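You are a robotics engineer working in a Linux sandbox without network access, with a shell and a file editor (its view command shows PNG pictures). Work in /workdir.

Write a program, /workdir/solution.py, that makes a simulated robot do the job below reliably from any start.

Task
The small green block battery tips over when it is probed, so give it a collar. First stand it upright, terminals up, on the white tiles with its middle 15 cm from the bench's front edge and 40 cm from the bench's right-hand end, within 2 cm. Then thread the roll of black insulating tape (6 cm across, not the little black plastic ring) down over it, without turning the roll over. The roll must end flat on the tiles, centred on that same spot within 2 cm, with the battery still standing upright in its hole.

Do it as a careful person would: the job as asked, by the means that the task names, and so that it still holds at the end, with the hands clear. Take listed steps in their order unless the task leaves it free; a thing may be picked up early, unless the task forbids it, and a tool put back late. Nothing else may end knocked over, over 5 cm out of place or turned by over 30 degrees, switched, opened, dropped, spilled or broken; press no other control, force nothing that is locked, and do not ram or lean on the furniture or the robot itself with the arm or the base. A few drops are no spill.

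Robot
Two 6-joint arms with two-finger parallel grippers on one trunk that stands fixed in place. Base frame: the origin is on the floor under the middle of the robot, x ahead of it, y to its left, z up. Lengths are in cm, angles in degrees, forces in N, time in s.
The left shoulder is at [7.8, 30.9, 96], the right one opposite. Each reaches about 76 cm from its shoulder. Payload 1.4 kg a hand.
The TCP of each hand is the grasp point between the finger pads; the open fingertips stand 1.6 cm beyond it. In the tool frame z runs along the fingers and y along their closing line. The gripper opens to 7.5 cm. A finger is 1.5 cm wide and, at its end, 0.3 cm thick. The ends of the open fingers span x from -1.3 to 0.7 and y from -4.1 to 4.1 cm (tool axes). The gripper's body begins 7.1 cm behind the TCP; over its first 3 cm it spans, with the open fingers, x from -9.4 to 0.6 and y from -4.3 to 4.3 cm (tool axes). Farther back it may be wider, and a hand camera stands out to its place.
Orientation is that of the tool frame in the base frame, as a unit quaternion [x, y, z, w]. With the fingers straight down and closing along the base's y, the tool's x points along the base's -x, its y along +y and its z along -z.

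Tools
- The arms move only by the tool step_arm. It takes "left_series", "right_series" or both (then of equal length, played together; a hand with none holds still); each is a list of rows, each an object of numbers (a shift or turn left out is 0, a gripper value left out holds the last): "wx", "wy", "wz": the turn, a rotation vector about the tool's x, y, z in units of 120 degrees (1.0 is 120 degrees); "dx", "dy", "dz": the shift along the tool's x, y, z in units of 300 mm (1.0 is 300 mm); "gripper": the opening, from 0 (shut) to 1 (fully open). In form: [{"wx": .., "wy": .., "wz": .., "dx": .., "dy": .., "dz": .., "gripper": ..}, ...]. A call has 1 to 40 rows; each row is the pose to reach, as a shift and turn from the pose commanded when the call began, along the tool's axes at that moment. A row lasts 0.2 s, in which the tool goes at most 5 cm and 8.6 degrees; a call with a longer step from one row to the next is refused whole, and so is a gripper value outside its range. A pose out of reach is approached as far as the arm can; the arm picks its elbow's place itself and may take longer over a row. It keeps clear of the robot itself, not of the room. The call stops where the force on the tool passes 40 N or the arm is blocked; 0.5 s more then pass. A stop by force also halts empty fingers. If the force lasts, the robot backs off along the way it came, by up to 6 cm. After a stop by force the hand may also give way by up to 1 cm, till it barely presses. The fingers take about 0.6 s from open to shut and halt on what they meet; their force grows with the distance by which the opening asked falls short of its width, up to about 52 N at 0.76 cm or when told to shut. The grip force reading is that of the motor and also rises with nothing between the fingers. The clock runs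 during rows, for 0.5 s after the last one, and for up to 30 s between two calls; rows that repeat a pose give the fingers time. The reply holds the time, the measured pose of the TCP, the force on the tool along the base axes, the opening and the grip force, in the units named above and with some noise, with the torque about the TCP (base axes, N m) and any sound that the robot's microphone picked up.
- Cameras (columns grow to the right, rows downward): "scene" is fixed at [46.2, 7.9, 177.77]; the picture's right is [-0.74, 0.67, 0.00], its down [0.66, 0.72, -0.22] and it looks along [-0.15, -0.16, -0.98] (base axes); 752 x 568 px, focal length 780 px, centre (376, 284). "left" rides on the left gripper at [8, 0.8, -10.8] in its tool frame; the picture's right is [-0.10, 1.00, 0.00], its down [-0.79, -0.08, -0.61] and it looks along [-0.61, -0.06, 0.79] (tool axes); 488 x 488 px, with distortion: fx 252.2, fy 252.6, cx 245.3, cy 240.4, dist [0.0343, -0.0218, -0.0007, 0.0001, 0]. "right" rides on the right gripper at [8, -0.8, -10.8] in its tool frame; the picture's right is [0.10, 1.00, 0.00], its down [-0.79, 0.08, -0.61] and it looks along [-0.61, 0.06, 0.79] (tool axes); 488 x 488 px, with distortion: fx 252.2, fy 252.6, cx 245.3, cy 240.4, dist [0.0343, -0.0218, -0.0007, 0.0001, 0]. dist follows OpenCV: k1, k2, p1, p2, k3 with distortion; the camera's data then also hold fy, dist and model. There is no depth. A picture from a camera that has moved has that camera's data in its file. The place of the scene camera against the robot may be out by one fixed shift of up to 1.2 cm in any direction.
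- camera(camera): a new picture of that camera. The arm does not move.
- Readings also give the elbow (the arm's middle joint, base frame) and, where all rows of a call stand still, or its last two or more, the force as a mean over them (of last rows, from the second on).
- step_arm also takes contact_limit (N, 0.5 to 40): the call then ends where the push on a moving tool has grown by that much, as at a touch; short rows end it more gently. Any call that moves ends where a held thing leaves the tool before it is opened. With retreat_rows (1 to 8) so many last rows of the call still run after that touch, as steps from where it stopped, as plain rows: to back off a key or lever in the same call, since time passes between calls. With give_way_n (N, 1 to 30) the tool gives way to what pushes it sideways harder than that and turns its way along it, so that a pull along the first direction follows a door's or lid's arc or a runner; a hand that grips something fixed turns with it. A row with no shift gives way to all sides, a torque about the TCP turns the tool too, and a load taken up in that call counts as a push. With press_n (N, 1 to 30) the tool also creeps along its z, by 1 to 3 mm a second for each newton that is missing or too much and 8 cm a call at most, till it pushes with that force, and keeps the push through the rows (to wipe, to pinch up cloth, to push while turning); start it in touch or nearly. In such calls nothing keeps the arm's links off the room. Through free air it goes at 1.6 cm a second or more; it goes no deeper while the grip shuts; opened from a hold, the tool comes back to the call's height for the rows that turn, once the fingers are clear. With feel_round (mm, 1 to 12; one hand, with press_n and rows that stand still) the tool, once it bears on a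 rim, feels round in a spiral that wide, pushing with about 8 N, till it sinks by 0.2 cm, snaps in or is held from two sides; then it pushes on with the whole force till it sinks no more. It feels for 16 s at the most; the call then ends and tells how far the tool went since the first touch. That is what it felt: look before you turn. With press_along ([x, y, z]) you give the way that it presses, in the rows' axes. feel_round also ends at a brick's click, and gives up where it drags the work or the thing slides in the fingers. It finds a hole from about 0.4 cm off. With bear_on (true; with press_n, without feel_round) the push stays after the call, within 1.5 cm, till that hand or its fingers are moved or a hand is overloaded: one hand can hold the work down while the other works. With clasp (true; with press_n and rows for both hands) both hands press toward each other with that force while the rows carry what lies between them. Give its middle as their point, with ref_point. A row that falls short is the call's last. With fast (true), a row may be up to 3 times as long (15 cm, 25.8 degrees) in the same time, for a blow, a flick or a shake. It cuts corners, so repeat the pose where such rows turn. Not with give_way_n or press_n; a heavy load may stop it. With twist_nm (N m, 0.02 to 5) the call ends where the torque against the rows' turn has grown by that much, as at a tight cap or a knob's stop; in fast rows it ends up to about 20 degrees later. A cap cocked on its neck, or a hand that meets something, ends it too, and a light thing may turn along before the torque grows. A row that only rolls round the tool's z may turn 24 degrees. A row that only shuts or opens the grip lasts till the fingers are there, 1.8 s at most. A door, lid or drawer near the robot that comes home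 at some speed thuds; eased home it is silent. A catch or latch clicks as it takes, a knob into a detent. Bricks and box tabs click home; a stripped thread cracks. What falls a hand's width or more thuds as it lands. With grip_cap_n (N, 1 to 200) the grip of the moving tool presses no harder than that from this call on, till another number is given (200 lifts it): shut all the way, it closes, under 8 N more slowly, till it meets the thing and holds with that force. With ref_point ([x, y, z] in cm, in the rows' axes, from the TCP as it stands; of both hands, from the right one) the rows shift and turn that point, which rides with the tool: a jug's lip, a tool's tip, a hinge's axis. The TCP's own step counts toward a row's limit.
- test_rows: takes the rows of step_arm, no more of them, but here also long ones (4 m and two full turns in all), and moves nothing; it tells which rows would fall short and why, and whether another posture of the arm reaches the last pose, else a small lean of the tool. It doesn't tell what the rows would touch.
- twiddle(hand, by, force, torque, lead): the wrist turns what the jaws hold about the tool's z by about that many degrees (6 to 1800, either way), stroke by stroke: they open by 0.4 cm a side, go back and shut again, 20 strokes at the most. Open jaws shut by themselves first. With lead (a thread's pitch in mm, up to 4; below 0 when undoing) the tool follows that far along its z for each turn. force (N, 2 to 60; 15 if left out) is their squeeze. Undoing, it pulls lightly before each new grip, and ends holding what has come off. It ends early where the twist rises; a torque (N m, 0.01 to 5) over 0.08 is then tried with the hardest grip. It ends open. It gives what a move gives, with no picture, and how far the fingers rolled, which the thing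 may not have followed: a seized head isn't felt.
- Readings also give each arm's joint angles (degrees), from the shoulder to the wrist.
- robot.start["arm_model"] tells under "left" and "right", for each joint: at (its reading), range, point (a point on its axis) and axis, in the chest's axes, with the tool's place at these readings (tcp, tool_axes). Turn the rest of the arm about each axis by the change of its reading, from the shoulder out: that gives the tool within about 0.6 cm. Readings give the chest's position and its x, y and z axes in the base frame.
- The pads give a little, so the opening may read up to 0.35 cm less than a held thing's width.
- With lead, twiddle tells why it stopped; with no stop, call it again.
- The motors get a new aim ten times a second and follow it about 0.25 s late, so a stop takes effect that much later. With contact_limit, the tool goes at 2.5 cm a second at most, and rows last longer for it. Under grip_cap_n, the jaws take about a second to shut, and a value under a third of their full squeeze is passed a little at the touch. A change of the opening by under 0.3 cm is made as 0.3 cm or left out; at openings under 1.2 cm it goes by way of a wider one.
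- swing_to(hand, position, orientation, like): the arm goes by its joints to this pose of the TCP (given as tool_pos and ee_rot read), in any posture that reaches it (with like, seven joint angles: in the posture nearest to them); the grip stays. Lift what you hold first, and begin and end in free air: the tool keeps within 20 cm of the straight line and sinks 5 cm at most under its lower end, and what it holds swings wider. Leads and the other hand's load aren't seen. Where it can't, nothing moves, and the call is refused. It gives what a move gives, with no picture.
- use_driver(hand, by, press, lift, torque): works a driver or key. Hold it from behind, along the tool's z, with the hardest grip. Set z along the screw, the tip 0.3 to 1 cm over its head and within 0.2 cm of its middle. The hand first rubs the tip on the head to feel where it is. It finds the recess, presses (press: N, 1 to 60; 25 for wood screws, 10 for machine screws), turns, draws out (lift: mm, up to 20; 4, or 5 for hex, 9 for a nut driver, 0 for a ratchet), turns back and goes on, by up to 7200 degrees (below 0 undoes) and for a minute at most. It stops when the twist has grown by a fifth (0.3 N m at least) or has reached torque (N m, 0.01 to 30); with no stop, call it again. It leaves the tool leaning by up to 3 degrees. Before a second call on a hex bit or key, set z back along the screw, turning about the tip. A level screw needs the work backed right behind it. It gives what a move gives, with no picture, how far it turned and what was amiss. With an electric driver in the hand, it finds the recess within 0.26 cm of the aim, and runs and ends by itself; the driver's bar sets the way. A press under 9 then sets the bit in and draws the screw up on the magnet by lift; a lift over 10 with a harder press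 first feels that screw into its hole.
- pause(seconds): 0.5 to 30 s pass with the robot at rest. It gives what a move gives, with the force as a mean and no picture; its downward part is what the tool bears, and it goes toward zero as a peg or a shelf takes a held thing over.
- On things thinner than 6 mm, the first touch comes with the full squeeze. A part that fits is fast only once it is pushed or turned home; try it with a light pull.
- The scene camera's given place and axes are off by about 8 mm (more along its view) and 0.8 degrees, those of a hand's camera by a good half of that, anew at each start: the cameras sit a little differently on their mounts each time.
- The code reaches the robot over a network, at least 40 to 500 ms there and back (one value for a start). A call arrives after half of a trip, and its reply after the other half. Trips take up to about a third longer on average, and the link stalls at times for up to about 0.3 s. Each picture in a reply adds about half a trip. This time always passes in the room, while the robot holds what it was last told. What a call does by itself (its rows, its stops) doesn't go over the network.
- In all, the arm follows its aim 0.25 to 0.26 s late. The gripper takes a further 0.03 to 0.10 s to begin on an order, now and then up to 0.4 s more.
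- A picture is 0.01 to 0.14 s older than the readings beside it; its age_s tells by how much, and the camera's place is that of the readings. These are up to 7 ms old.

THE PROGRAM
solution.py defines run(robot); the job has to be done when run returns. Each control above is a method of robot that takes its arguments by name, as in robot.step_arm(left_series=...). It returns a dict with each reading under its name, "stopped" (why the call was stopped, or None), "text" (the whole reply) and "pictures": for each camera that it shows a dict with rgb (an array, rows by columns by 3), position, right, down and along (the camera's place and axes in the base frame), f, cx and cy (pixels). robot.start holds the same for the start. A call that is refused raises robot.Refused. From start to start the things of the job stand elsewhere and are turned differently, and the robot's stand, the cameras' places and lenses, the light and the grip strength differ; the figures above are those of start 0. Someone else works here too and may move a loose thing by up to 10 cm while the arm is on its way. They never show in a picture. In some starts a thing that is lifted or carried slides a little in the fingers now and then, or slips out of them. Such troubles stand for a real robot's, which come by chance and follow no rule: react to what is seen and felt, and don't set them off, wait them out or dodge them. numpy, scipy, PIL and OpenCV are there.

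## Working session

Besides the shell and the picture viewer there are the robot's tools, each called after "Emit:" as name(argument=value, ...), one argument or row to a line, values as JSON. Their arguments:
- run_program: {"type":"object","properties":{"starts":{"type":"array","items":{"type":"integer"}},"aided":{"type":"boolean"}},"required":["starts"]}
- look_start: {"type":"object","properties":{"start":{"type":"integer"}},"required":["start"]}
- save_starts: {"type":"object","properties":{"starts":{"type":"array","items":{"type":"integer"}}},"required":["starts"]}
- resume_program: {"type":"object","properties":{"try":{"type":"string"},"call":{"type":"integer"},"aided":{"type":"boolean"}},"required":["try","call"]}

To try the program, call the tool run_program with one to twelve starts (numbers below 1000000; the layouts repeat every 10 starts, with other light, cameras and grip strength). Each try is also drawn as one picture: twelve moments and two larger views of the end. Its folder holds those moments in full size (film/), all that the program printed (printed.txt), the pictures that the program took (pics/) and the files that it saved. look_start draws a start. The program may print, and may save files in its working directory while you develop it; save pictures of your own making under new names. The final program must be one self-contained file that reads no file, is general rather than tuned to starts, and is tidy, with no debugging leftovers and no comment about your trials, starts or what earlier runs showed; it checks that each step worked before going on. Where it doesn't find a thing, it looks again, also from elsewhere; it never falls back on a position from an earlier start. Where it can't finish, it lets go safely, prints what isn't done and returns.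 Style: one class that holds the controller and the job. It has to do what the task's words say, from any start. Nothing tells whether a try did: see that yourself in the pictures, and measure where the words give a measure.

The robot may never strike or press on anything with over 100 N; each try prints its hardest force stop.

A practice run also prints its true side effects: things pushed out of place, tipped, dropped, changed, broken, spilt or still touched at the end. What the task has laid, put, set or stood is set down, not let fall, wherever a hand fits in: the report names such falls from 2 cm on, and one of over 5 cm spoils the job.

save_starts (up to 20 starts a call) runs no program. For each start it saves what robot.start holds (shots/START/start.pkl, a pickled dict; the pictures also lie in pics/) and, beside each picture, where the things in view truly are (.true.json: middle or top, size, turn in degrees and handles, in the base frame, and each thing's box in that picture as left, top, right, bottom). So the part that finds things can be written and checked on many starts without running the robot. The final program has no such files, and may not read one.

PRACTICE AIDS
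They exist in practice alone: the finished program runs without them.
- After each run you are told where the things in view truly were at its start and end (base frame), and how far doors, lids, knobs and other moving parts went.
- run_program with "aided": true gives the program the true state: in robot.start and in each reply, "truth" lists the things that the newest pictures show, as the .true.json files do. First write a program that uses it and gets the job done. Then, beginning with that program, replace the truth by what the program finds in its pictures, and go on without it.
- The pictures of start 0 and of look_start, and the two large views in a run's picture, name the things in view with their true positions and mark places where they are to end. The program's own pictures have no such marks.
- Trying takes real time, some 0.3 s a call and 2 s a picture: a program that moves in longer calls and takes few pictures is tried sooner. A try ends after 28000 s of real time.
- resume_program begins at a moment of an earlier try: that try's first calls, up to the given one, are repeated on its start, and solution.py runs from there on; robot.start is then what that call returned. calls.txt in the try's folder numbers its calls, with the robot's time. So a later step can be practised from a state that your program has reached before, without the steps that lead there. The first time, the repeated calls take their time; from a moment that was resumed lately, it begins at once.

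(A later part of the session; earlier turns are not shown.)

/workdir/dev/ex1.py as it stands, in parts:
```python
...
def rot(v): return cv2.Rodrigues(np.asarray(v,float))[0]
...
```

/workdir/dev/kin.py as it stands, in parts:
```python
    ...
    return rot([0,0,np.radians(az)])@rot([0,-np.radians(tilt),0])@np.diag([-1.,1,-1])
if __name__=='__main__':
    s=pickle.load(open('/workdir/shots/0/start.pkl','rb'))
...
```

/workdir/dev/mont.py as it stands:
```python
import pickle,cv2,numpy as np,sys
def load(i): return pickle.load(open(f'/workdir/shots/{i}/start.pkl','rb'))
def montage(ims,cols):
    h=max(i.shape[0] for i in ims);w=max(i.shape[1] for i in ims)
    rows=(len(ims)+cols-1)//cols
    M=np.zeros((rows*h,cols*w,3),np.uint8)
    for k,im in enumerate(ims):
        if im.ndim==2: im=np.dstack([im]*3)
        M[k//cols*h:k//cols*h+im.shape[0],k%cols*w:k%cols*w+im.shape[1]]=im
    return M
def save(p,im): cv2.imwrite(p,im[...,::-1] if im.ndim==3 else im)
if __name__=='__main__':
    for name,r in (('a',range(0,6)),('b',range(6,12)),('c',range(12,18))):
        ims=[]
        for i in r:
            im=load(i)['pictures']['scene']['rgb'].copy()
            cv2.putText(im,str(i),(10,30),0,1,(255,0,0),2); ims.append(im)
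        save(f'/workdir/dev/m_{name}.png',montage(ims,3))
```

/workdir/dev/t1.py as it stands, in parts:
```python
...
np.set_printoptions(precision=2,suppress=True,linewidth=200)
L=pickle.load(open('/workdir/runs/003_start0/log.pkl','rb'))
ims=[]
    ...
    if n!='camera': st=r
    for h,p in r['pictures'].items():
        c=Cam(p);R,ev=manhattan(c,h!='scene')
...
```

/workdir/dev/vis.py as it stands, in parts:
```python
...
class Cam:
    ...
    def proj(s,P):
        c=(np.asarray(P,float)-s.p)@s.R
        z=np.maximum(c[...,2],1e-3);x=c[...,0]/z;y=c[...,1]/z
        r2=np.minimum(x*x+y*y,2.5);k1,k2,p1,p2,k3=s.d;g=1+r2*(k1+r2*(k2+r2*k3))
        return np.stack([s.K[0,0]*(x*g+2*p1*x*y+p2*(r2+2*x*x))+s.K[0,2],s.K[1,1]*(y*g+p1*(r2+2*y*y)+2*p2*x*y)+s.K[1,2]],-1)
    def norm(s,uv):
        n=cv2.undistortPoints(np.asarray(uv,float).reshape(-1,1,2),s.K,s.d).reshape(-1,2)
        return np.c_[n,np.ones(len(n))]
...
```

View /workdir/dev/m_a.png

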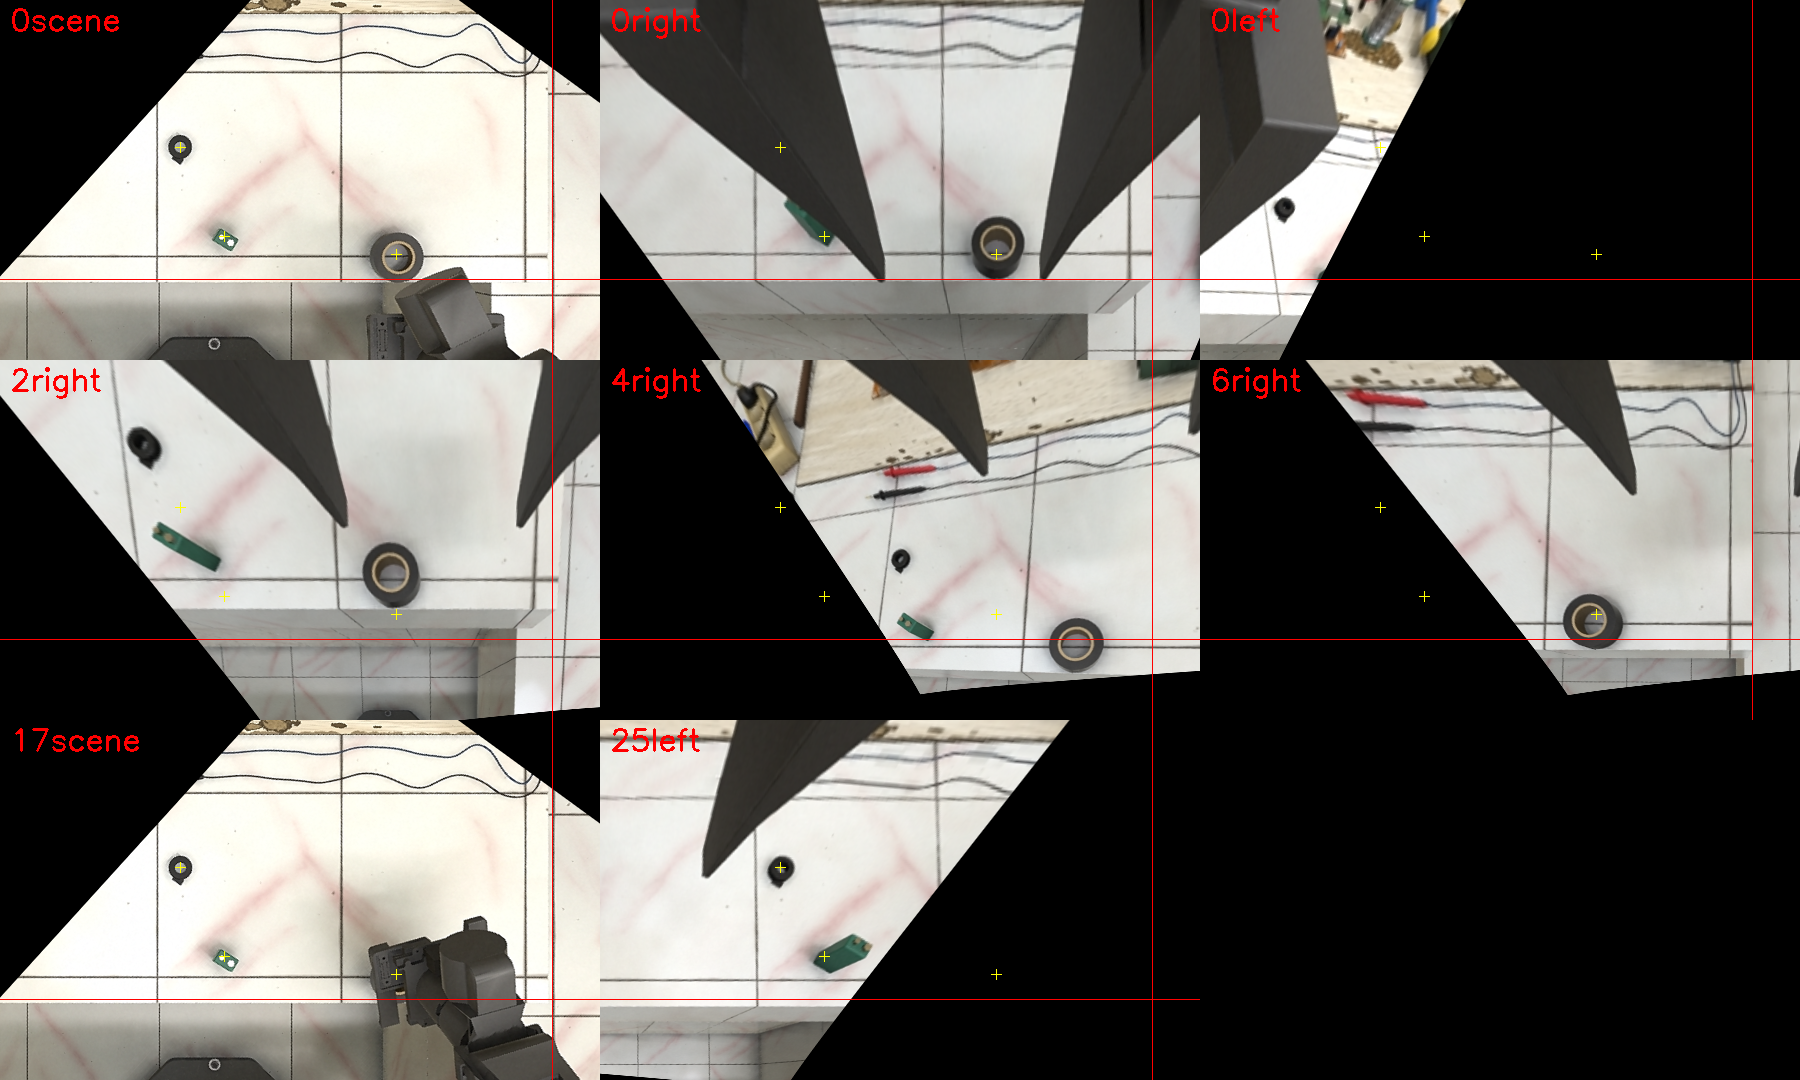

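```bash
cd /workdir/dev; cat > lines.py <<'E'
from vis import *
def ridge_lines(c,rows=None):
    red=c.rgb[...,0].astype(np.float32)
    lg=np.log(red+10)
    best=None
    for s in (1.2,2.2):
        g=cv2.GaussianBlur(lg,(0,0),s)
        gy,gx=np.gradient(g);gxy,gxx=np.gradient(gx);gyy=np.gradient(gy,axis=0)
        lam=(gxx+gyy)/2+np.hypot((gxx-gyy)/2,gxy);ang=0.5*np.arctan2(2*gxy,gxx-gyy)
        t=-(gx*np.cos(ang)+gy*np.sin(ang))/np.maximum(lam,1e-6)
        cur=np.stack([lam*(s*s+1),ang,t])
        best=cur if best is None else np.where(cur[0]>best[0]*1.15,cur,best)
    st,ang,t=best
    nx,ny=np.cos(ang),np.sin(ang)
    ok=(st>0.02)&(abs(t*nx)<=.55)&(abs(t*ny)<=.55)
    ok[:5]=ok[-5:]=False;ok[:,:5]=ok[:,-5:]=False
    v,u=np.nonzero(ok);n=np.c_[nx[ok],ny[ok]];P=np.c_[u,v]+t[ok][:,None]*n
    sm=cv2.GaussianBlur(red,(0,0),1)
    samp=lambda Q: sm[np.clip(Q[:,1].round().astype(int),0,sm.shape[0]-1),np.clip(Q[:,0].round().astype(int),0,sm.shape[1]-1)]
    a,b=samp(P+7*n),samp(P-7*n)
    white=np.percentile(red,85)
    k=(np.minimum(a,b)>0.6*white)&(abs(a-b)<0.15*np.maximum(a,b))
    P,n=P[k],n[k]
    if len(P)<30: return [],P
    f=c.K[0,0]
    Q=c.norm(P)[:,:2]*f
    rng=np.random.default_rng(0);free=np.ones(len(Q),bool);tried=np.zeros(len(Q),bool);out=[]
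    for it in range(250):
        cand=np.nonzero(free&~tried)[0]
        if not len(cand):break
        i=rng.choice(cand);m=n[i];o=Q[i];tried[i]=True
        for reach,tol in ((12,1.5),(30,1.0),(70,.8),(200,.7),(900,.6),(900,.6)):
            d=Q-o;s=d@[-m[1],m[0]]
            sel=free&(abs(d@m)<tol)&(abs(s)<reach)&(abs(n@m)>.97)
            if sel.sum()<8:break
            o=Q[sel].mean(0);m=np.linalg.eigh(np.cov(Q[sel].T))[1][:,0]
        else:
            idx=np.nonzero(sel)[0];s=(Q[idx]-o)@[-m[1],m[0]];order=np.argsort(s);idx=idx[order];s=s[order]
            runs=[r for r in np.split(np.arange(len(s)),np.nonzero(np.diff(s)>4)[0]+1) if s[r[-1]]-s[r[0]]>14]
            if runs:
                keep=np.concatenate(runs);L=sum(s[r[-1]]-s[r[0]] for r in runs)
                q=Q[idx[keep]];o=q.mean(0);w,V=np.linalg.eigh(np.cov(q.T));m=V[:,0];dirn=V[:,1];s=(q-o)@dirn
                if L>45 and np.sqrt(w[0])<0.25:
                    out.append(dict(ends=np.c_[np.array([o+s.min()*dirn,o+s.max()*dirn])/f,[1,1]],L=L,rms=np.sqrt(w[0]),pts=P[idx[keep]],st=np.median(st[ok][k][idx[keep]])))
                    free[idx[keep]]=False
        tried|=sel
    return sorted(out,key=lambda l:-l['L']),P
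if __name__=='__main__':
    import time
    L=pickle.load(open('/workdir/runs/003_start0/log.pkl','rb'))
    ims=[]
    for i,(n,k,r) in enumerate(L):
        for h,p in r['pictures'].items():
            if h=='scene' or i not in (0,2,4,6,12,16,31,35):continue
            c=Cam(p);t=time.time();ls,P=ridge_lines(c);t=time.time()-t
            im=cv2.resize(c.rgb[:300],None,fx=1.3,fy=1.3)
            for q in P: im[min(int(q[1]*1.3),389),int(q[0]*1.3)]=(0,0,255)
            for l in ls:
                for q in l['pts']: im[min(int(q[1]*1.3),389),int(q[0]*1.3)]=(255,0,0)
                cv2.putText(im,'%.2f %.2f'%(l['rms'],l['st']),tuple((l['pts'].mean(0)*1.3).astype(int)),0,.4,(0,120,0))
            ims.append(im);print(i,h,len(P),len(ls),round(t,2))
    save('m_a.png',montage(ims,3))
E
python3 lines.py
```

```text
0 right 3827 13 0.18
0 left 4424 16 0.12
2 right 4821 14 0.11
4 right 4893 13 0.09
6 right 4796 11 0.11
12 right 3730 8 0.07
16 right 3449 6 0.07
31 left 3392 8 0.06
35 left 3374 7 0.07
```

View /workdir/dev/m_a.png

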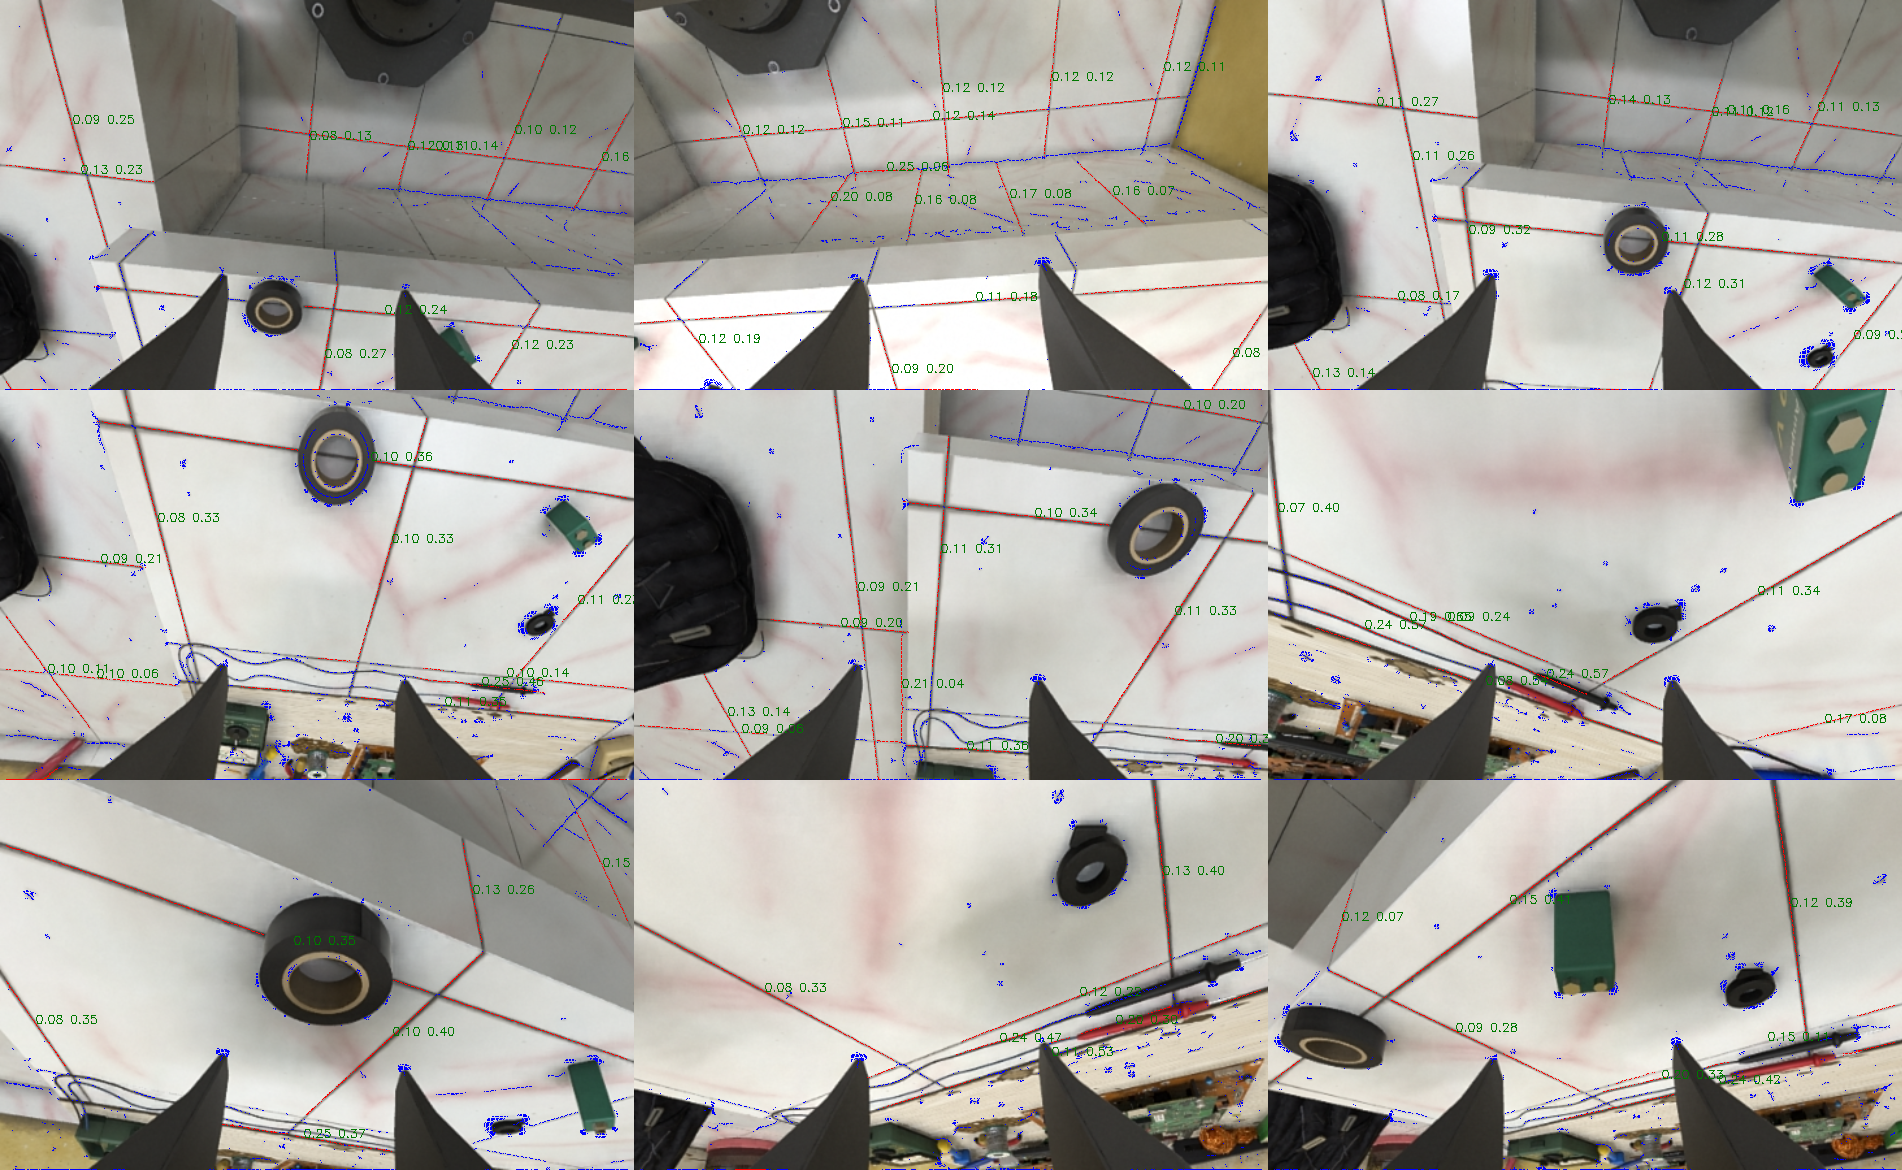

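```bash
cd /workdir/dev; cat > reg.py <<'E'
from lines import *
PITCH=23.0
def line_res(R,p,ends,axis,off,h,f):
    # grid line: coordinate[axis]=off, z=h
    d=np.eye(3)[1-axis];o=np.zeros(3);o[axis]=off;o[2]=h;o[1-axis]=p[1-axis]
    n=np.cross(d,o-p)@R
    return f*(ends@n)/np.hypot(n[0],n[1])
def register(c,ls,grid,cov,pivot=None):
    h=grid[2];f=c.K[0,0];pivot=c.p if pivot is None else pivot
    def pose(x):
        r=rot(x[:3]);return r@c.R,pivot+r@(c.p-pivot)+x[3:]
    cands=[]
    for l in ls:
        d=l['ends']@c.R.T
        if (d[:,2]>-0.03).any():continue
        P=c.p+d*((h-c.p[2])/d[:,2:]);e=P[1]-P[0];axis=int(abs(e[0])>abs(e[1]))
        if abs(e[axis])>0.35*abs(e[1-axis]):continue
        near=P[np.argmin(np.linalg.norm(P-c.p,axis=1))]
        k=round((near[axis]-grid[axis])/PITCH)
        if k<0:continue
        cands.append((l,axis,grid[axis]+k*PITCH,k))
    def res(x,cd): return line_res(*pose(x),cd[0]['ends'],cd[1],cd[2],h,f)/(0.12+12/cd[0]['L'])
    def jac(x,cd):
        r=res(x,cd);return r,np.array([(res(x+1e-5*e,cd)-r)/1e-5 for e in np.eye(6)]).T
    W=np.linalg.inv(cov)
    def solve(S,x):
        for it in range(3):
            rj=[jac(x,cands[i]) for i in S];r=np.concatenate([a for a,b in rj]);J=np.vstack([b for a,b in rj])
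            H=J.T@J+W;x=x-np.linalg.solve(H,J.T@r+W@x)
        r=np.concatenate([res(x,cands[i]) for i in S])
        return x,r@r+x@W@x,np.linalg.inv(H),r
    best=(0,[],np.zeros(6),cov,None)
    for seed in range(min(4,len(cands))):
        S=[];x=np.zeros(6);cost=0;C=cov;r=None
        for i in [seed]+[j for j in range(len(cands)) if j!=seed]:
            x2,c2,C2,r2=solve(S+[i],x)
            if c2-cost<12: S.append(i);x,cost,C,r=x2,c2,C2,r2
        score=sum(8+cands[i][0]['L']/25 for i in S)-cost
        if score>best[0]:best=(score,S,x,C,r)
    return best[2],best[3],[(cands[i][1],cands[i][3],int(cands[i][0]['L'])) for i in best[1]],best[4],pose(best[2])
if __name__=='__main__':
    import sys
    np.set_printoptions(precision=2,suppress=True,linewidth=220)
    L=pickle.load(open('/workdir/runs/003_start0/log.pkl','rb'))
    grid=(43.1,-35.7,79.6)
    for i,(n,k,r) in enumerate(L):
        if n!='camera': st=r
        for h,p in r['pictures'].items():
            c=Cam(p);ls,_=ridge_lines(c)
            T=Rot.from_quat(st[h+'_ee_rot']).as_matrix() if h!='scene' else np.eye(3)
            piv=np.array(st[h+'_tool_pos']) if h!='scene' else None
            x,C,S,rr,_=register(c,ls,grid,np.diag([.04]*3+[1.]*3)**2,piv)
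            sd=np.sqrt(np.diag(C))
            print(i,h[0],'w',np.degrees(x[:3]),'wt',np.degrees(T.T@x[:3]),'t',x[3:],'sd',np.degrees(sd[:3]).max().round(2),sd[3:].max().round(2),len(S),np.abs(rr).max().round(1),np.delete(st.get(h+'_joint angles',[0]*7),2).round())
E
python3 reg.py
```

```text
0 s w [0.62 0.53 0.22] wt [0.62 0.53 0.22] t [-0.01  0.07 -0.1 ] sd 0.14 0.25 5 0.4 [0 0 0 0 0 0]
0 r w [-0.63  1.49  0.85] wt [ 0.63  1.5  -0.83] t [ 0.46  0.15 -1.54] sd 0.2 0.1 3 0.1 [27.  8. 91. 81. 90. 27.]
0 l w [-0.11 -1.2   1.03] wt [ 0.11 -1.18 -1.05] t [ 2.12 -2.57 -2.85] sd 0.25 0.13 4 0.4 [-27.   5.  95.  80.  90. -27.]
2 r w [0.11 1.51 0.76] wt [-0.12  1.51 -0.75] t [-0.22  0.47 -0.57] sd 0.16 0.07 5 0.4 [ 8. 21. 75. 84. 90.  8.]
4 r w [-0.31  2.01  0.77] wt [ 0.09  2.01 -0.82] t [-0.18  0.21 -0.83] sd 0.11 0.05 5 1.0 [14. 30. 48. 87. 94. 14.]
6 r w [0.74 1.82 0.63] wt [-0.82  1.82 -0.51] t [-0.28  0.6  -0.79] sd 0.38 0.15 3 0.1 [-7. 30. 62. 78. 89. -7.]
8 r w [-0.84  1.87  1.13] wt [-0.36  2.05 -1.07] t [-0.29  0.33 -0.99] sd 0.1 0.04 5 0.6 [19. 30. 62. 63. 89. -1.]
10 r w [-1.77  1.59  1.18] wt [-0.1   2.27 -1.38] t [-0.22  0.07 -1.28] sd 0.11 0.05 5 0.3 [33. 46. 44. 55. 92.  2.]
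12 r w [-1.86  1.7   1.04] wt [ 0.14  2.4  -1.28] t [-0.33 -0.17 -1.25] sd 0.11 0.05 4 0.3 [33. 60. 36. 54. 91.  2.]
14 r w [-0.82  1.97  1.01] wt [-0.26  2.11 -1.02] t [-0.26  0.25 -0.98] sd 0.08 0.02 5 1.2 [ 16.  10. 110.  30.  90.   1.]
16 r w [-0.72  1.84  1.11] wt [-0.38  1.96 -1.07] t [-0.29  0.17 -0.84] sd 0.13 0.06 3 0.0 [ 16.  13. 118.  19.  90.   1.]
17 s w [0.63 0.57 0.22] wt [0.63 0.57 0.22] t [ 0.05  0.04 -0.08] sd 0.15 0.27 5 0.4 [0 0 0 0 0 0]
21 r w [-0.73  1.86  1.02] wt [-0.32  1.98 -1.  ] t [-0.2   0.31 -1.02] sd 0.09 0.03 5 1.1 [16.  7. 95. 48. 90.  0.]
23 r w [0.34 1.71 0.98] wt [-0.37  1.7  -0.98] t [-0.1   0.48 -0.77] sd 0.31 0.23 4 0.2 [ 9. 14. 84. 82. 90.  8.]
25 l w [-0.53 -1.15  0.88] wt [ 0.44 -1.15 -0.93] t [ 0.26 -0.12 -0.48] sd 0.09 0.04 6 0.7 [-0. 22. 66. 87. 90. -0.]
27 l w [-0.82 -0.55  0.54] wt [ 0.33 -0.81 -0.72] t [ 0.08 -0.37 -0.27] sd 0.06 0.03 6 1.1 [20. 31. 53. 74. 90. -0.]
29 l w [-0.79 -0.22  0.35] wt [ 0.27 -0.59 -0.62] t [-0.12 -0.4  -0.22] sd 0.13 0.08 4 0.2 [32. 44. 48. 54. 91.  1.]
31 l w [-0.69 -0.19  0.56] wt [ 0.16 -0.51 -0.73] t [-0.05 -0.26 -0.28] sd 0.1 0.07 3 0.0 [31. 55. 45. 51. 90.  1.]
33 l w [-0.76 -0.16  0.65] wt [ 0.18 -0.53 -0.85] t [ 0.08 -0.2  -0.24] sd 0.09 0.02 4 1.1 [36. 31. 82. 38. 92.  5.]
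35 l w [-0.8  -0.23  0.68] wt [ 0.14 -0.61 -0.87] t [ 0.11 -0.1  -0.14] sd 0.08 0.02 4 0.8 [36. 32. 88. 30. 92.  5.]
36 s w [0.62 0.56 0.23] wt [0.62 0.56 0.23] t [ 0.05  0.06 -0.09] sd 0.17 0.29 5 0.4 [0 0 0 0 0 0]
38 l w [-0.27 -0.22  0.93] wt [-0.57 -0.32 -0.75] t [-0.16 -0.35 -0.18] sd 0.09 0.03 4 0.3 [ 20.  35.  72.  51.  68. -45.]
```

```bash
cd /workdir/dev; cat > t2.py <<'E'
from reg import *
from mont import load
import json
np.set_printoptions(precision=2,suppress=True,linewidth=220)
BX=[83.8,78.8,73.8,83.8,83.8,78.8,78.8,78.8,73.8,78.8];BY=[35.5,30.5,25.5,35.5,25.5,25.5,30.5,35.5,30.5,35.5]
ims=[]
for i in range(20):
    st=load(i);grid=(43.1+BX[i%10]-83.8,-35.7+BY[i%10]-35.5,79.6)
    for h,p in st['pictures'].items():
        c=Cam(p);ls,_=ridge_lines(c)
        T=Rot.from_quat(st[h+'_ee_rot']).as_matrix() if h!='scene' else np.eye(3)
        piv=np.array(st[h+'_tool_pos']) if h!='scene' else None
        x,C,S,rr,(c.R,c.p)=register(c,ls,grid,np.diag([.05 if h!='scene' else .012]*3+[1.]*3)**2,piv)
        sd=np.sqrt(np.diag(C))
        print(i,h[0],'w',np.degrees(x[:3]),'t',x[3:],'sd',np.degrees(sd[:3]).max().round(2),sd[3:].max().round(2),[s[:2] for s in S])
        if i in (0,1) :
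            im=c.rgb.copy()
            for k in range(6):
                for a in (0,1):
                    P=np.zeros((300,3));P[:,2]=79.6;P[:,a]=grid[a]+k*23;P[:,1-a]=grid[1-a]+np.linspace(-3,120,300)
                    for q in c.proj(P): cv2.circle(im,(int(q[0]),int(q[1])),0,(255,0,0))
            if h!='scene':ims.append(im[:330])
save('m_a.png',montage(ims,2))
E
python3 t2.py
```

```text
0 s w [0.6  0.51 0.22] t [-0.04  0.1  -0.11] sd 0.14 0.24 [(0, 0), (0, 1), (1, 1), (1, 0), (1, 2)]
0 r w [-0.63  1.49  0.85] t [ 0.46  0.15 -1.54] sd 0.2 0.1 [(0, 0), (1, 0), (1, 1)]
0 l w [-0.11 -1.2   1.04] t [ 2.12 -2.58 -2.85] sd 0.25 0.13 [(1, 4), (0, 0), (1, 3), (1, 2)]
1 s w [0.77 0.05 0.17] t [0.56 0.66 1.71] sd 0.09 0.15 [(0, 1), (0, 0), (1, 1), (1, 0), (1, 2), (1, 3)]
1 r w [-2.95  1.71  1.36] t [ 0.96 -1.76 -1.73] sd 0.26 0.18 [(1, 2), (0, 0), (1, 0)]
1 l w [-1.12  0.04 -7.57] t [-0.01 -0.68 -0.17] sd 0.13 0.06 [(0, 0), (1, 4), (1, 5), (1, 2), (0, 1)]
2 s w [ 1.21  0.39 -0.76] t [ 0.41  0.67 -1.21] sd 0.41 0.54 [(0, 0), (0, 1), (1, 1)]
2 r w [ 1.33 -0.84  4.43] t [-0.06  0.47  0.18] sd 0.14 0.05 [(1, 0), (0, 0), (1, 3), (1, 2), (1, 1)]
2 l w [-0.58 -2.42 -0.14] t [ 0.72 -0.9  -0.22] sd 0.1 0.04 [(0, 0), (1, 1), (0, 1), (1, 3), (1, 2)]
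3 s w [-0.29 -0.35  0.21] t [ 0.71 -0.14 -0.35] sd 0.13 0.22 [(0, 0), (0, 1), (1, 2), (1, 3), (1, 1), (1, 4)]
3 r w [ 1.46 -0.96 -0.11] t [-0.21 -1.84 -0.94] sd 0.18 0.12 [(0, 0), (1, 2), (1, 0), (0, 1)]
3 l w [-0.24 -0.09 -0.92] t [ 0.82  1.38 -1.13] sd 0.22 0.24 [(0, 0), (1, 4), (1, 5), (1, 6)]
4 s w [-0.42 -0.26 -0.43] t [ 0.03  0.26 -1.28] sd 0.08 0.13 [(0, 0), (0, 1), (1, 4), (1, 3), (1, 1), (1, 2), (1, 0)]
4 r w [ 2.44 -0.52  0.42] t [-0.25  2.22  0.99] sd 0.26 0.17 [(1, 2), (0, 0), (1, 0)]
4 l w [ 0.02 -0.1   2.94] t [-0.16 -0.64  0.22] sd 0.28 0.13 [(0, 0), (1, 4), (1, 3), (1, 2)]
5 s w [-0.79  0.54  0.05] t [-0.65 -0.09  0.46] sd 0.13 0.2 [(0, 0), (0, 1), (1, 1), (1, 2), (1, 3)]
5 r w [ 1.3  -2.97 -1.06] t [-0.25  1.12 -0.61] sd 0.13 0.05 [(0, 0), (1, 3), (1, 2), (1, 1), (1, 0)]
5 l w [ 0.72 -2.11 -0.56] t [ 0.64 -0.46 -0.89] sd 0.11 0.04 [(1, 1), (0, 0), (1, 4), (1, 3), (0, 1), (1, 2)]
6 s w [-0.14  0.3  -0.01] t [-0.51  0.3  -1.42] sd 0.11 0.18 [(1, 2), (0, 0), (0, 1), (1, 3), (1, 4), (1, 1)]
6 r w [ 2.09 -1.99 -0.87] t [-1.04  1.18 -0.09] sd 0.29 0.11 [(1, 2), (0, 0), (1, 3), (1, 1)]
6 l w [-4.09  0.27  0.01] t [-0.4   2.55 -0.61] sd 1.74 0.91 [(0, 0), (1, 4)]
7 s w [-0.   0.  -0.2] t [ 0.46  1.96 -1.11] sd 0.16 0.32 [(1, 0), (0, 0), (0, 1)]
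7 r w [-0.14 -2.1  -2.74] t [-0.63  0.3   0.06] sd 0.11 0.04 [(1, 0), (0, 0), (1, 2), (1, 1), (0, 1)]
7 l w [1.65 5.39 1.63] t [-0.56  0.6   0.93] sd 0.19 0.06 [(0, 0), (1, 2), (1, 1), (1, 3)]
8 s w [0.21 0.57 1.08] t [-0.23 -0.24 -0.9 ] sd 0.27 0.41 [(0, 1), (0, 0), (1, 2), (1, 0)]
8 r w [-0.35 -0.39 -0.85] t [ 0.12  0.34 -0.01] sd 0.1 0.04 [(0, 0), (1, 0), (1, 2), (0, 1), (1, 1), (1, 1)]
8 l w [ 2.07  1.66 -1.97] t [-0.65  1.    0.43] sd 0.16 0.08 [(0, 0), (1, 3), (1, 1), (1, 2)]
9 s w [ 0.61 -0.56  0.19] t [-0.28 -0.34  1.04] sd 0.09 0.14 [(0, 1), (0, 0), (1, 1), (1, 2), (1, 0), (1, 3)]
9 r w [-1.32 -2.44 -1.74] t [-0.48  0.9   0.37] sd 0.22 0.13 [(0, 0), (1, 2), (1, 0)]
9 l w [ 0.47 -0.37 -2.01] t [-0.06  0.23 -0.17] sd 0.06 0.05 [(1, 4), (0, 0), (0, 1), (1, 3), (1, 5), (1, 1)]
10 s w [-0.27 -0.51  0.27] t [ 0.17 -0.82  0.64] sd 0.13 0.31 [(1, 3), (0, 0), (0, 1), (1, 1), (1, 2), (1, 4), (1, 0), (1, 5)]
10 r w [-1.13  0.98  1.03] t [-0.05  0.15  0.14] sd 0.09 0.06 [(0, 0), (1, 0), (1, 1), (1, 2), (0, 1)]
10 l w [0.72 0.5  1.93] t [0.22 3.91 1.22] sd 0.69 0.71 [(1, 4), (0, 0), (0, 1)]
11 s w [ 0.33 -0.49  0.58] t [-1.18  0.1   0.11] sd 0.16 0.25 [(0, 0), (0, 1), (1, 3), (1, 2), (1, 1), (1, 4)]
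11 r w [-3.31  2.54  1.25] t [ 0.6  -0.7   0.57] sd 0.17 0.11 [(1, 2), (0, 0), (1, 0)]
11 l w [-1.38  0.42 -7.19] t [-0.1  -0.68  0.03] sd 0.09 0.05 [(1, 4), (0, 0), (1, 5), (1, 2), (0, 1)]
12 s w [-0.21  0.44 -0.05] t [-0.07  0.2  -1.12] sd 0.1 0.16 [(0, 1), (0, 0), (1, 1), (1, 2), (1, 0), (1, 3)]
12 r w [ 1.46 -1.52  4.45] t [-0.67  0.06  0.43] sd 0.14 0.05 [(0, 0), (1, 3), (1, 0), (1, 2), (1, 1)]
12 l w [ 0.46 -1.98 -0.28] t [ 0.05  0.36 -0.93] sd 0.12 0.05 [(1, 5), (0, 0), (1, 4), (1, 3)]
13 s w [-1.07 -0.22  0.57] t [ 0.19 -0.49  1.05] sd 0.09 0.16 [(1, 2), (0, 0), (0, 1), (1, 0), (1, 3), (1, 4), (1, 1)]
13 r w [ 1.84 -0.2   0.2 ] t [ 1.46 -1.61 -2.63] sd 0.25 0.19 [(0, 0), (1, 2), (1, 0)]
13 l w [ 0.59  1.63 -0.57] t [0.64 0.73 0.08] sd 0.68 0.75 [(0, 0), (1, 4), (0, 1)]
14 s w [ 0.55 -0.67  0.11] t [ 1.76 -0.38  1.52] sd 0.15 0.25 [(1, 4), (0, 0), (0, 1), (1, 2), (1, 3), (1, 1)]
14 r w [1.53 0.29 0.13] t [-0.09 -1.58 -0.69] sd 0.27 0.21 [(0, 0), (1, 2), (1, 0)]
14 l w [-2.07  1.97  1.42] t [ 0.24 -0.78  0.75] sd 1.01 0.79 [(1, 3), (0, 0)]
15 s w [-0.2   0.06 -0.19] t [-0.64 -0.29 -1.61] sd 0.17 0.25 [(1, 1), (0, 0), (1, 2), (1, 3), (0, 1)]
15 r w [ 1.01 -2.99 -1.64] t [0.34 0.82 0.31] sd 0.12 0.07 [(0, 0), (1, 3), (1, 0), (0, 1), (1, 1)]
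15 l w [ 1.49 -1.93 -1.17] t [ 0.22 -0.51 -0.26] sd 0.25 0.3 [(1, 1), (0, 0), (1, 4), (0, 1)]
16 s w [ 0.22 -0.17 -0.38] t [ 0.15 -0.35  0.26] sd 0.13 0.21 [(0, 1), (0, 0), (1, 4), (1, 3), (1, 2), (1, 1)]
16 r w [ 2.3  -1.64 -0.31] t [-0.49  0.59  0.04] sd 0.49 0.16 [(1, 2), (0, 0), (1, 1)]
16 l w [-4.63  2.66 -0.59] t [ 0.53  2.8  -1.03] sd 0.89 0.91 [(1, 4), (0, 0), (0, 1)]
17 s w [-0.17  0.8  -0.18] t [-0.23 -0.09 -1.21] sd 0.31 0.42 [(0, 0), (0, 1), (1, 1)]
17 r w [ 0.16 -2.25 -3.  ] t [0.16 1.18 0.16] sd 0.09 0.06 [(1, 2), (0, 0), (1, 0), (1, 1), (0, 1)]
17 l w [2.84 5.18 2.02] t [ 0.2   0.83 -0.27] sd 0.1 0.05 [(0, 0), (1, 2), (1, 1), (1, 3), (0, 1)]
18 s w [-0.25 -0.5   0.04] t [ 0.45 -0.3  -0.41] sd 0.12 0.18 [(0, 0), (0, 1), (1, 3), (1, 2), (1, 1), (1, 0)]
18 r w [-0.06 -0.36 -0.99] t [-0.51  0.01 -0.26] sd 0.09 0.04 [(1, 2), (0, 0), (1, 0), (1, 1), (0, 1)]
18 l w [ 2.37  1.7  -2.25] t [ 0.24  0.95 -0.76] sd 0.12 0.05 [(1, 1), (0, 0), (1, 2), (1, 3), (0, 1)]
19 s w [ 0.33 -0.07  0.31] t [ 0.99  0.13 -1.93] sd 0.19 0.46 [(0, 0), (0, 1), (1, 2)]
19 r w [-1.04 -2.08 -1.57] t [ 0.45 -0.47 -0.89] sd 0.27 0.17 [(1, 2), (0, 0), (1, 0)]
19 l w [-0.01 -0.49 -1.79] t [-1.49 -2.03  1.17] sd 0.49 0.32 [(0, 0), (1, 4), (1, 5)]
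```

View /workdir/dev/m_a.png

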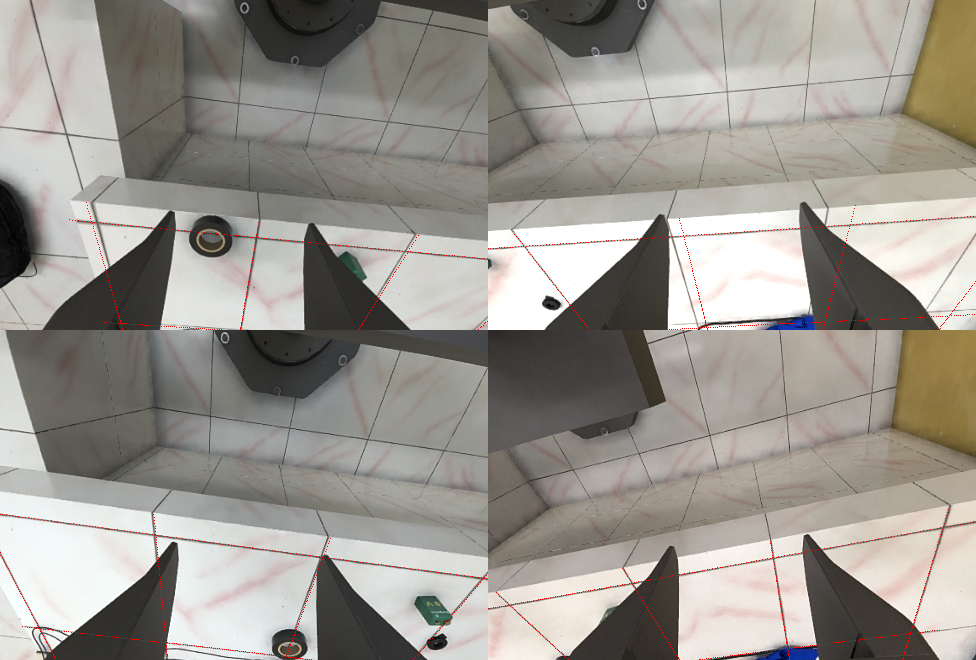

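```bash
cd /workdir/dev; cat > t3.py <<'E'
from vis import *
from mont import load
np.set_printoptions(precision=2,suppress=True,linewidth=220)
ims=[]
for i in range(0,20,2):
    st=load(i)
    for h in ('left','right'):
        p=st['pictures'][h];c=Cam(p)
        T=Rot.from_quat(st[h+'_ee_rot']).as_matrix()
        if i<8:print(i,h,T.T@(c.p-st[h+'_tool_pos']),(T.T@c.R).T.ravel(),p['f'],p['cx'],p['cy'],p['dist'],p['rgb'].shape)
        for s in (-1,1):
            uv=c.proj(np.array(st[h+'_tool_pos'])+T@[0,s*3.75,1.6])
            im=cv2.resize(cv2.getRectSubPix(c.rgb,(50,50),tuple(map(float,uv))),None,fx=3,fy=3,interpolation=cv2.INTER_CUBIC)
            cv2.drawMarker(im,(75,75),(255,0,0),0,8);ims.append(im)
save('m_a.png',montage(ims,8))
E
python3 t3.py
```

```text
0 left [  7.97   0.76 -10.87] [-0.1   1.    0.   -0.79 -0.08 -0.61 -0.61 -0.06  0.79] 252.2 245.3 240.4 [ 0.03 -0.02 -0.    0.    0.  ] (488, 488, 3)
0 right [  8.01  -0.85 -10.77] [ 0.1   1.    0.   -0.79  0.08 -0.61 -0.61  0.06  0.79] 252.2 245.3 240.4 [ 0.03 -0.02 -0.    0.    0.  ] (488, 488, 3)
2 left [  8.08   0.76 -10.79] [-0.1   1.    0.   -0.79 -0.08 -0.61 -0.61 -0.06  0.79] 252.2 245.3 240.4 [ 0.03 -0.02 -0.    0.    0.  ] (488, 488, 3)
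2 right [  8.05  -0.81 -10.78] [ 0.1   1.    0.   -0.79  0.08 -0.61 -0.61  0.06  0.79] 252.2 245.3 240.4 [ 0.03 -0.02 -0.    0.    0.  ] (488, 488, 3)
4 left [  7.98   0.8  -10.86] [-0.1   1.    0.   -0.79 -0.08 -0.61 -0.61 -0.06  0.79] 252.2 245.3 240.4 [ 0.03 -0.02 -0.    0.    0.  ] (488, 488, 3)
4 right [  8.02  -0.81 -10.77] [ 0.1   1.    0.   -0.79  0.08 -0.61 -0.61  0.06  0.79] 252.2 245.3 240.4 [ 0.03 -0.02 -0.    0.    0.  ] (488, 488, 3)
6 left [  7.97   0.79 -10.87] [-0.1   1.    0.   -0.79 -0.08 -0.61 -0.61 -0.06  0.79] 252.2 245.3 240.4 [ 0.03 -0.02 -0.    0.    0.  ] (488, 488, 3)
6 right [  7.94  -0.84 -10.78] [ 0.1   1.    0.   -0.79  0.08 -0.61 -0.61  0.06  0.79] 252.2 245.3 240.4 [ 0.03 -0.02 -0.    0.    0.  ] (488, 488, 3)
```

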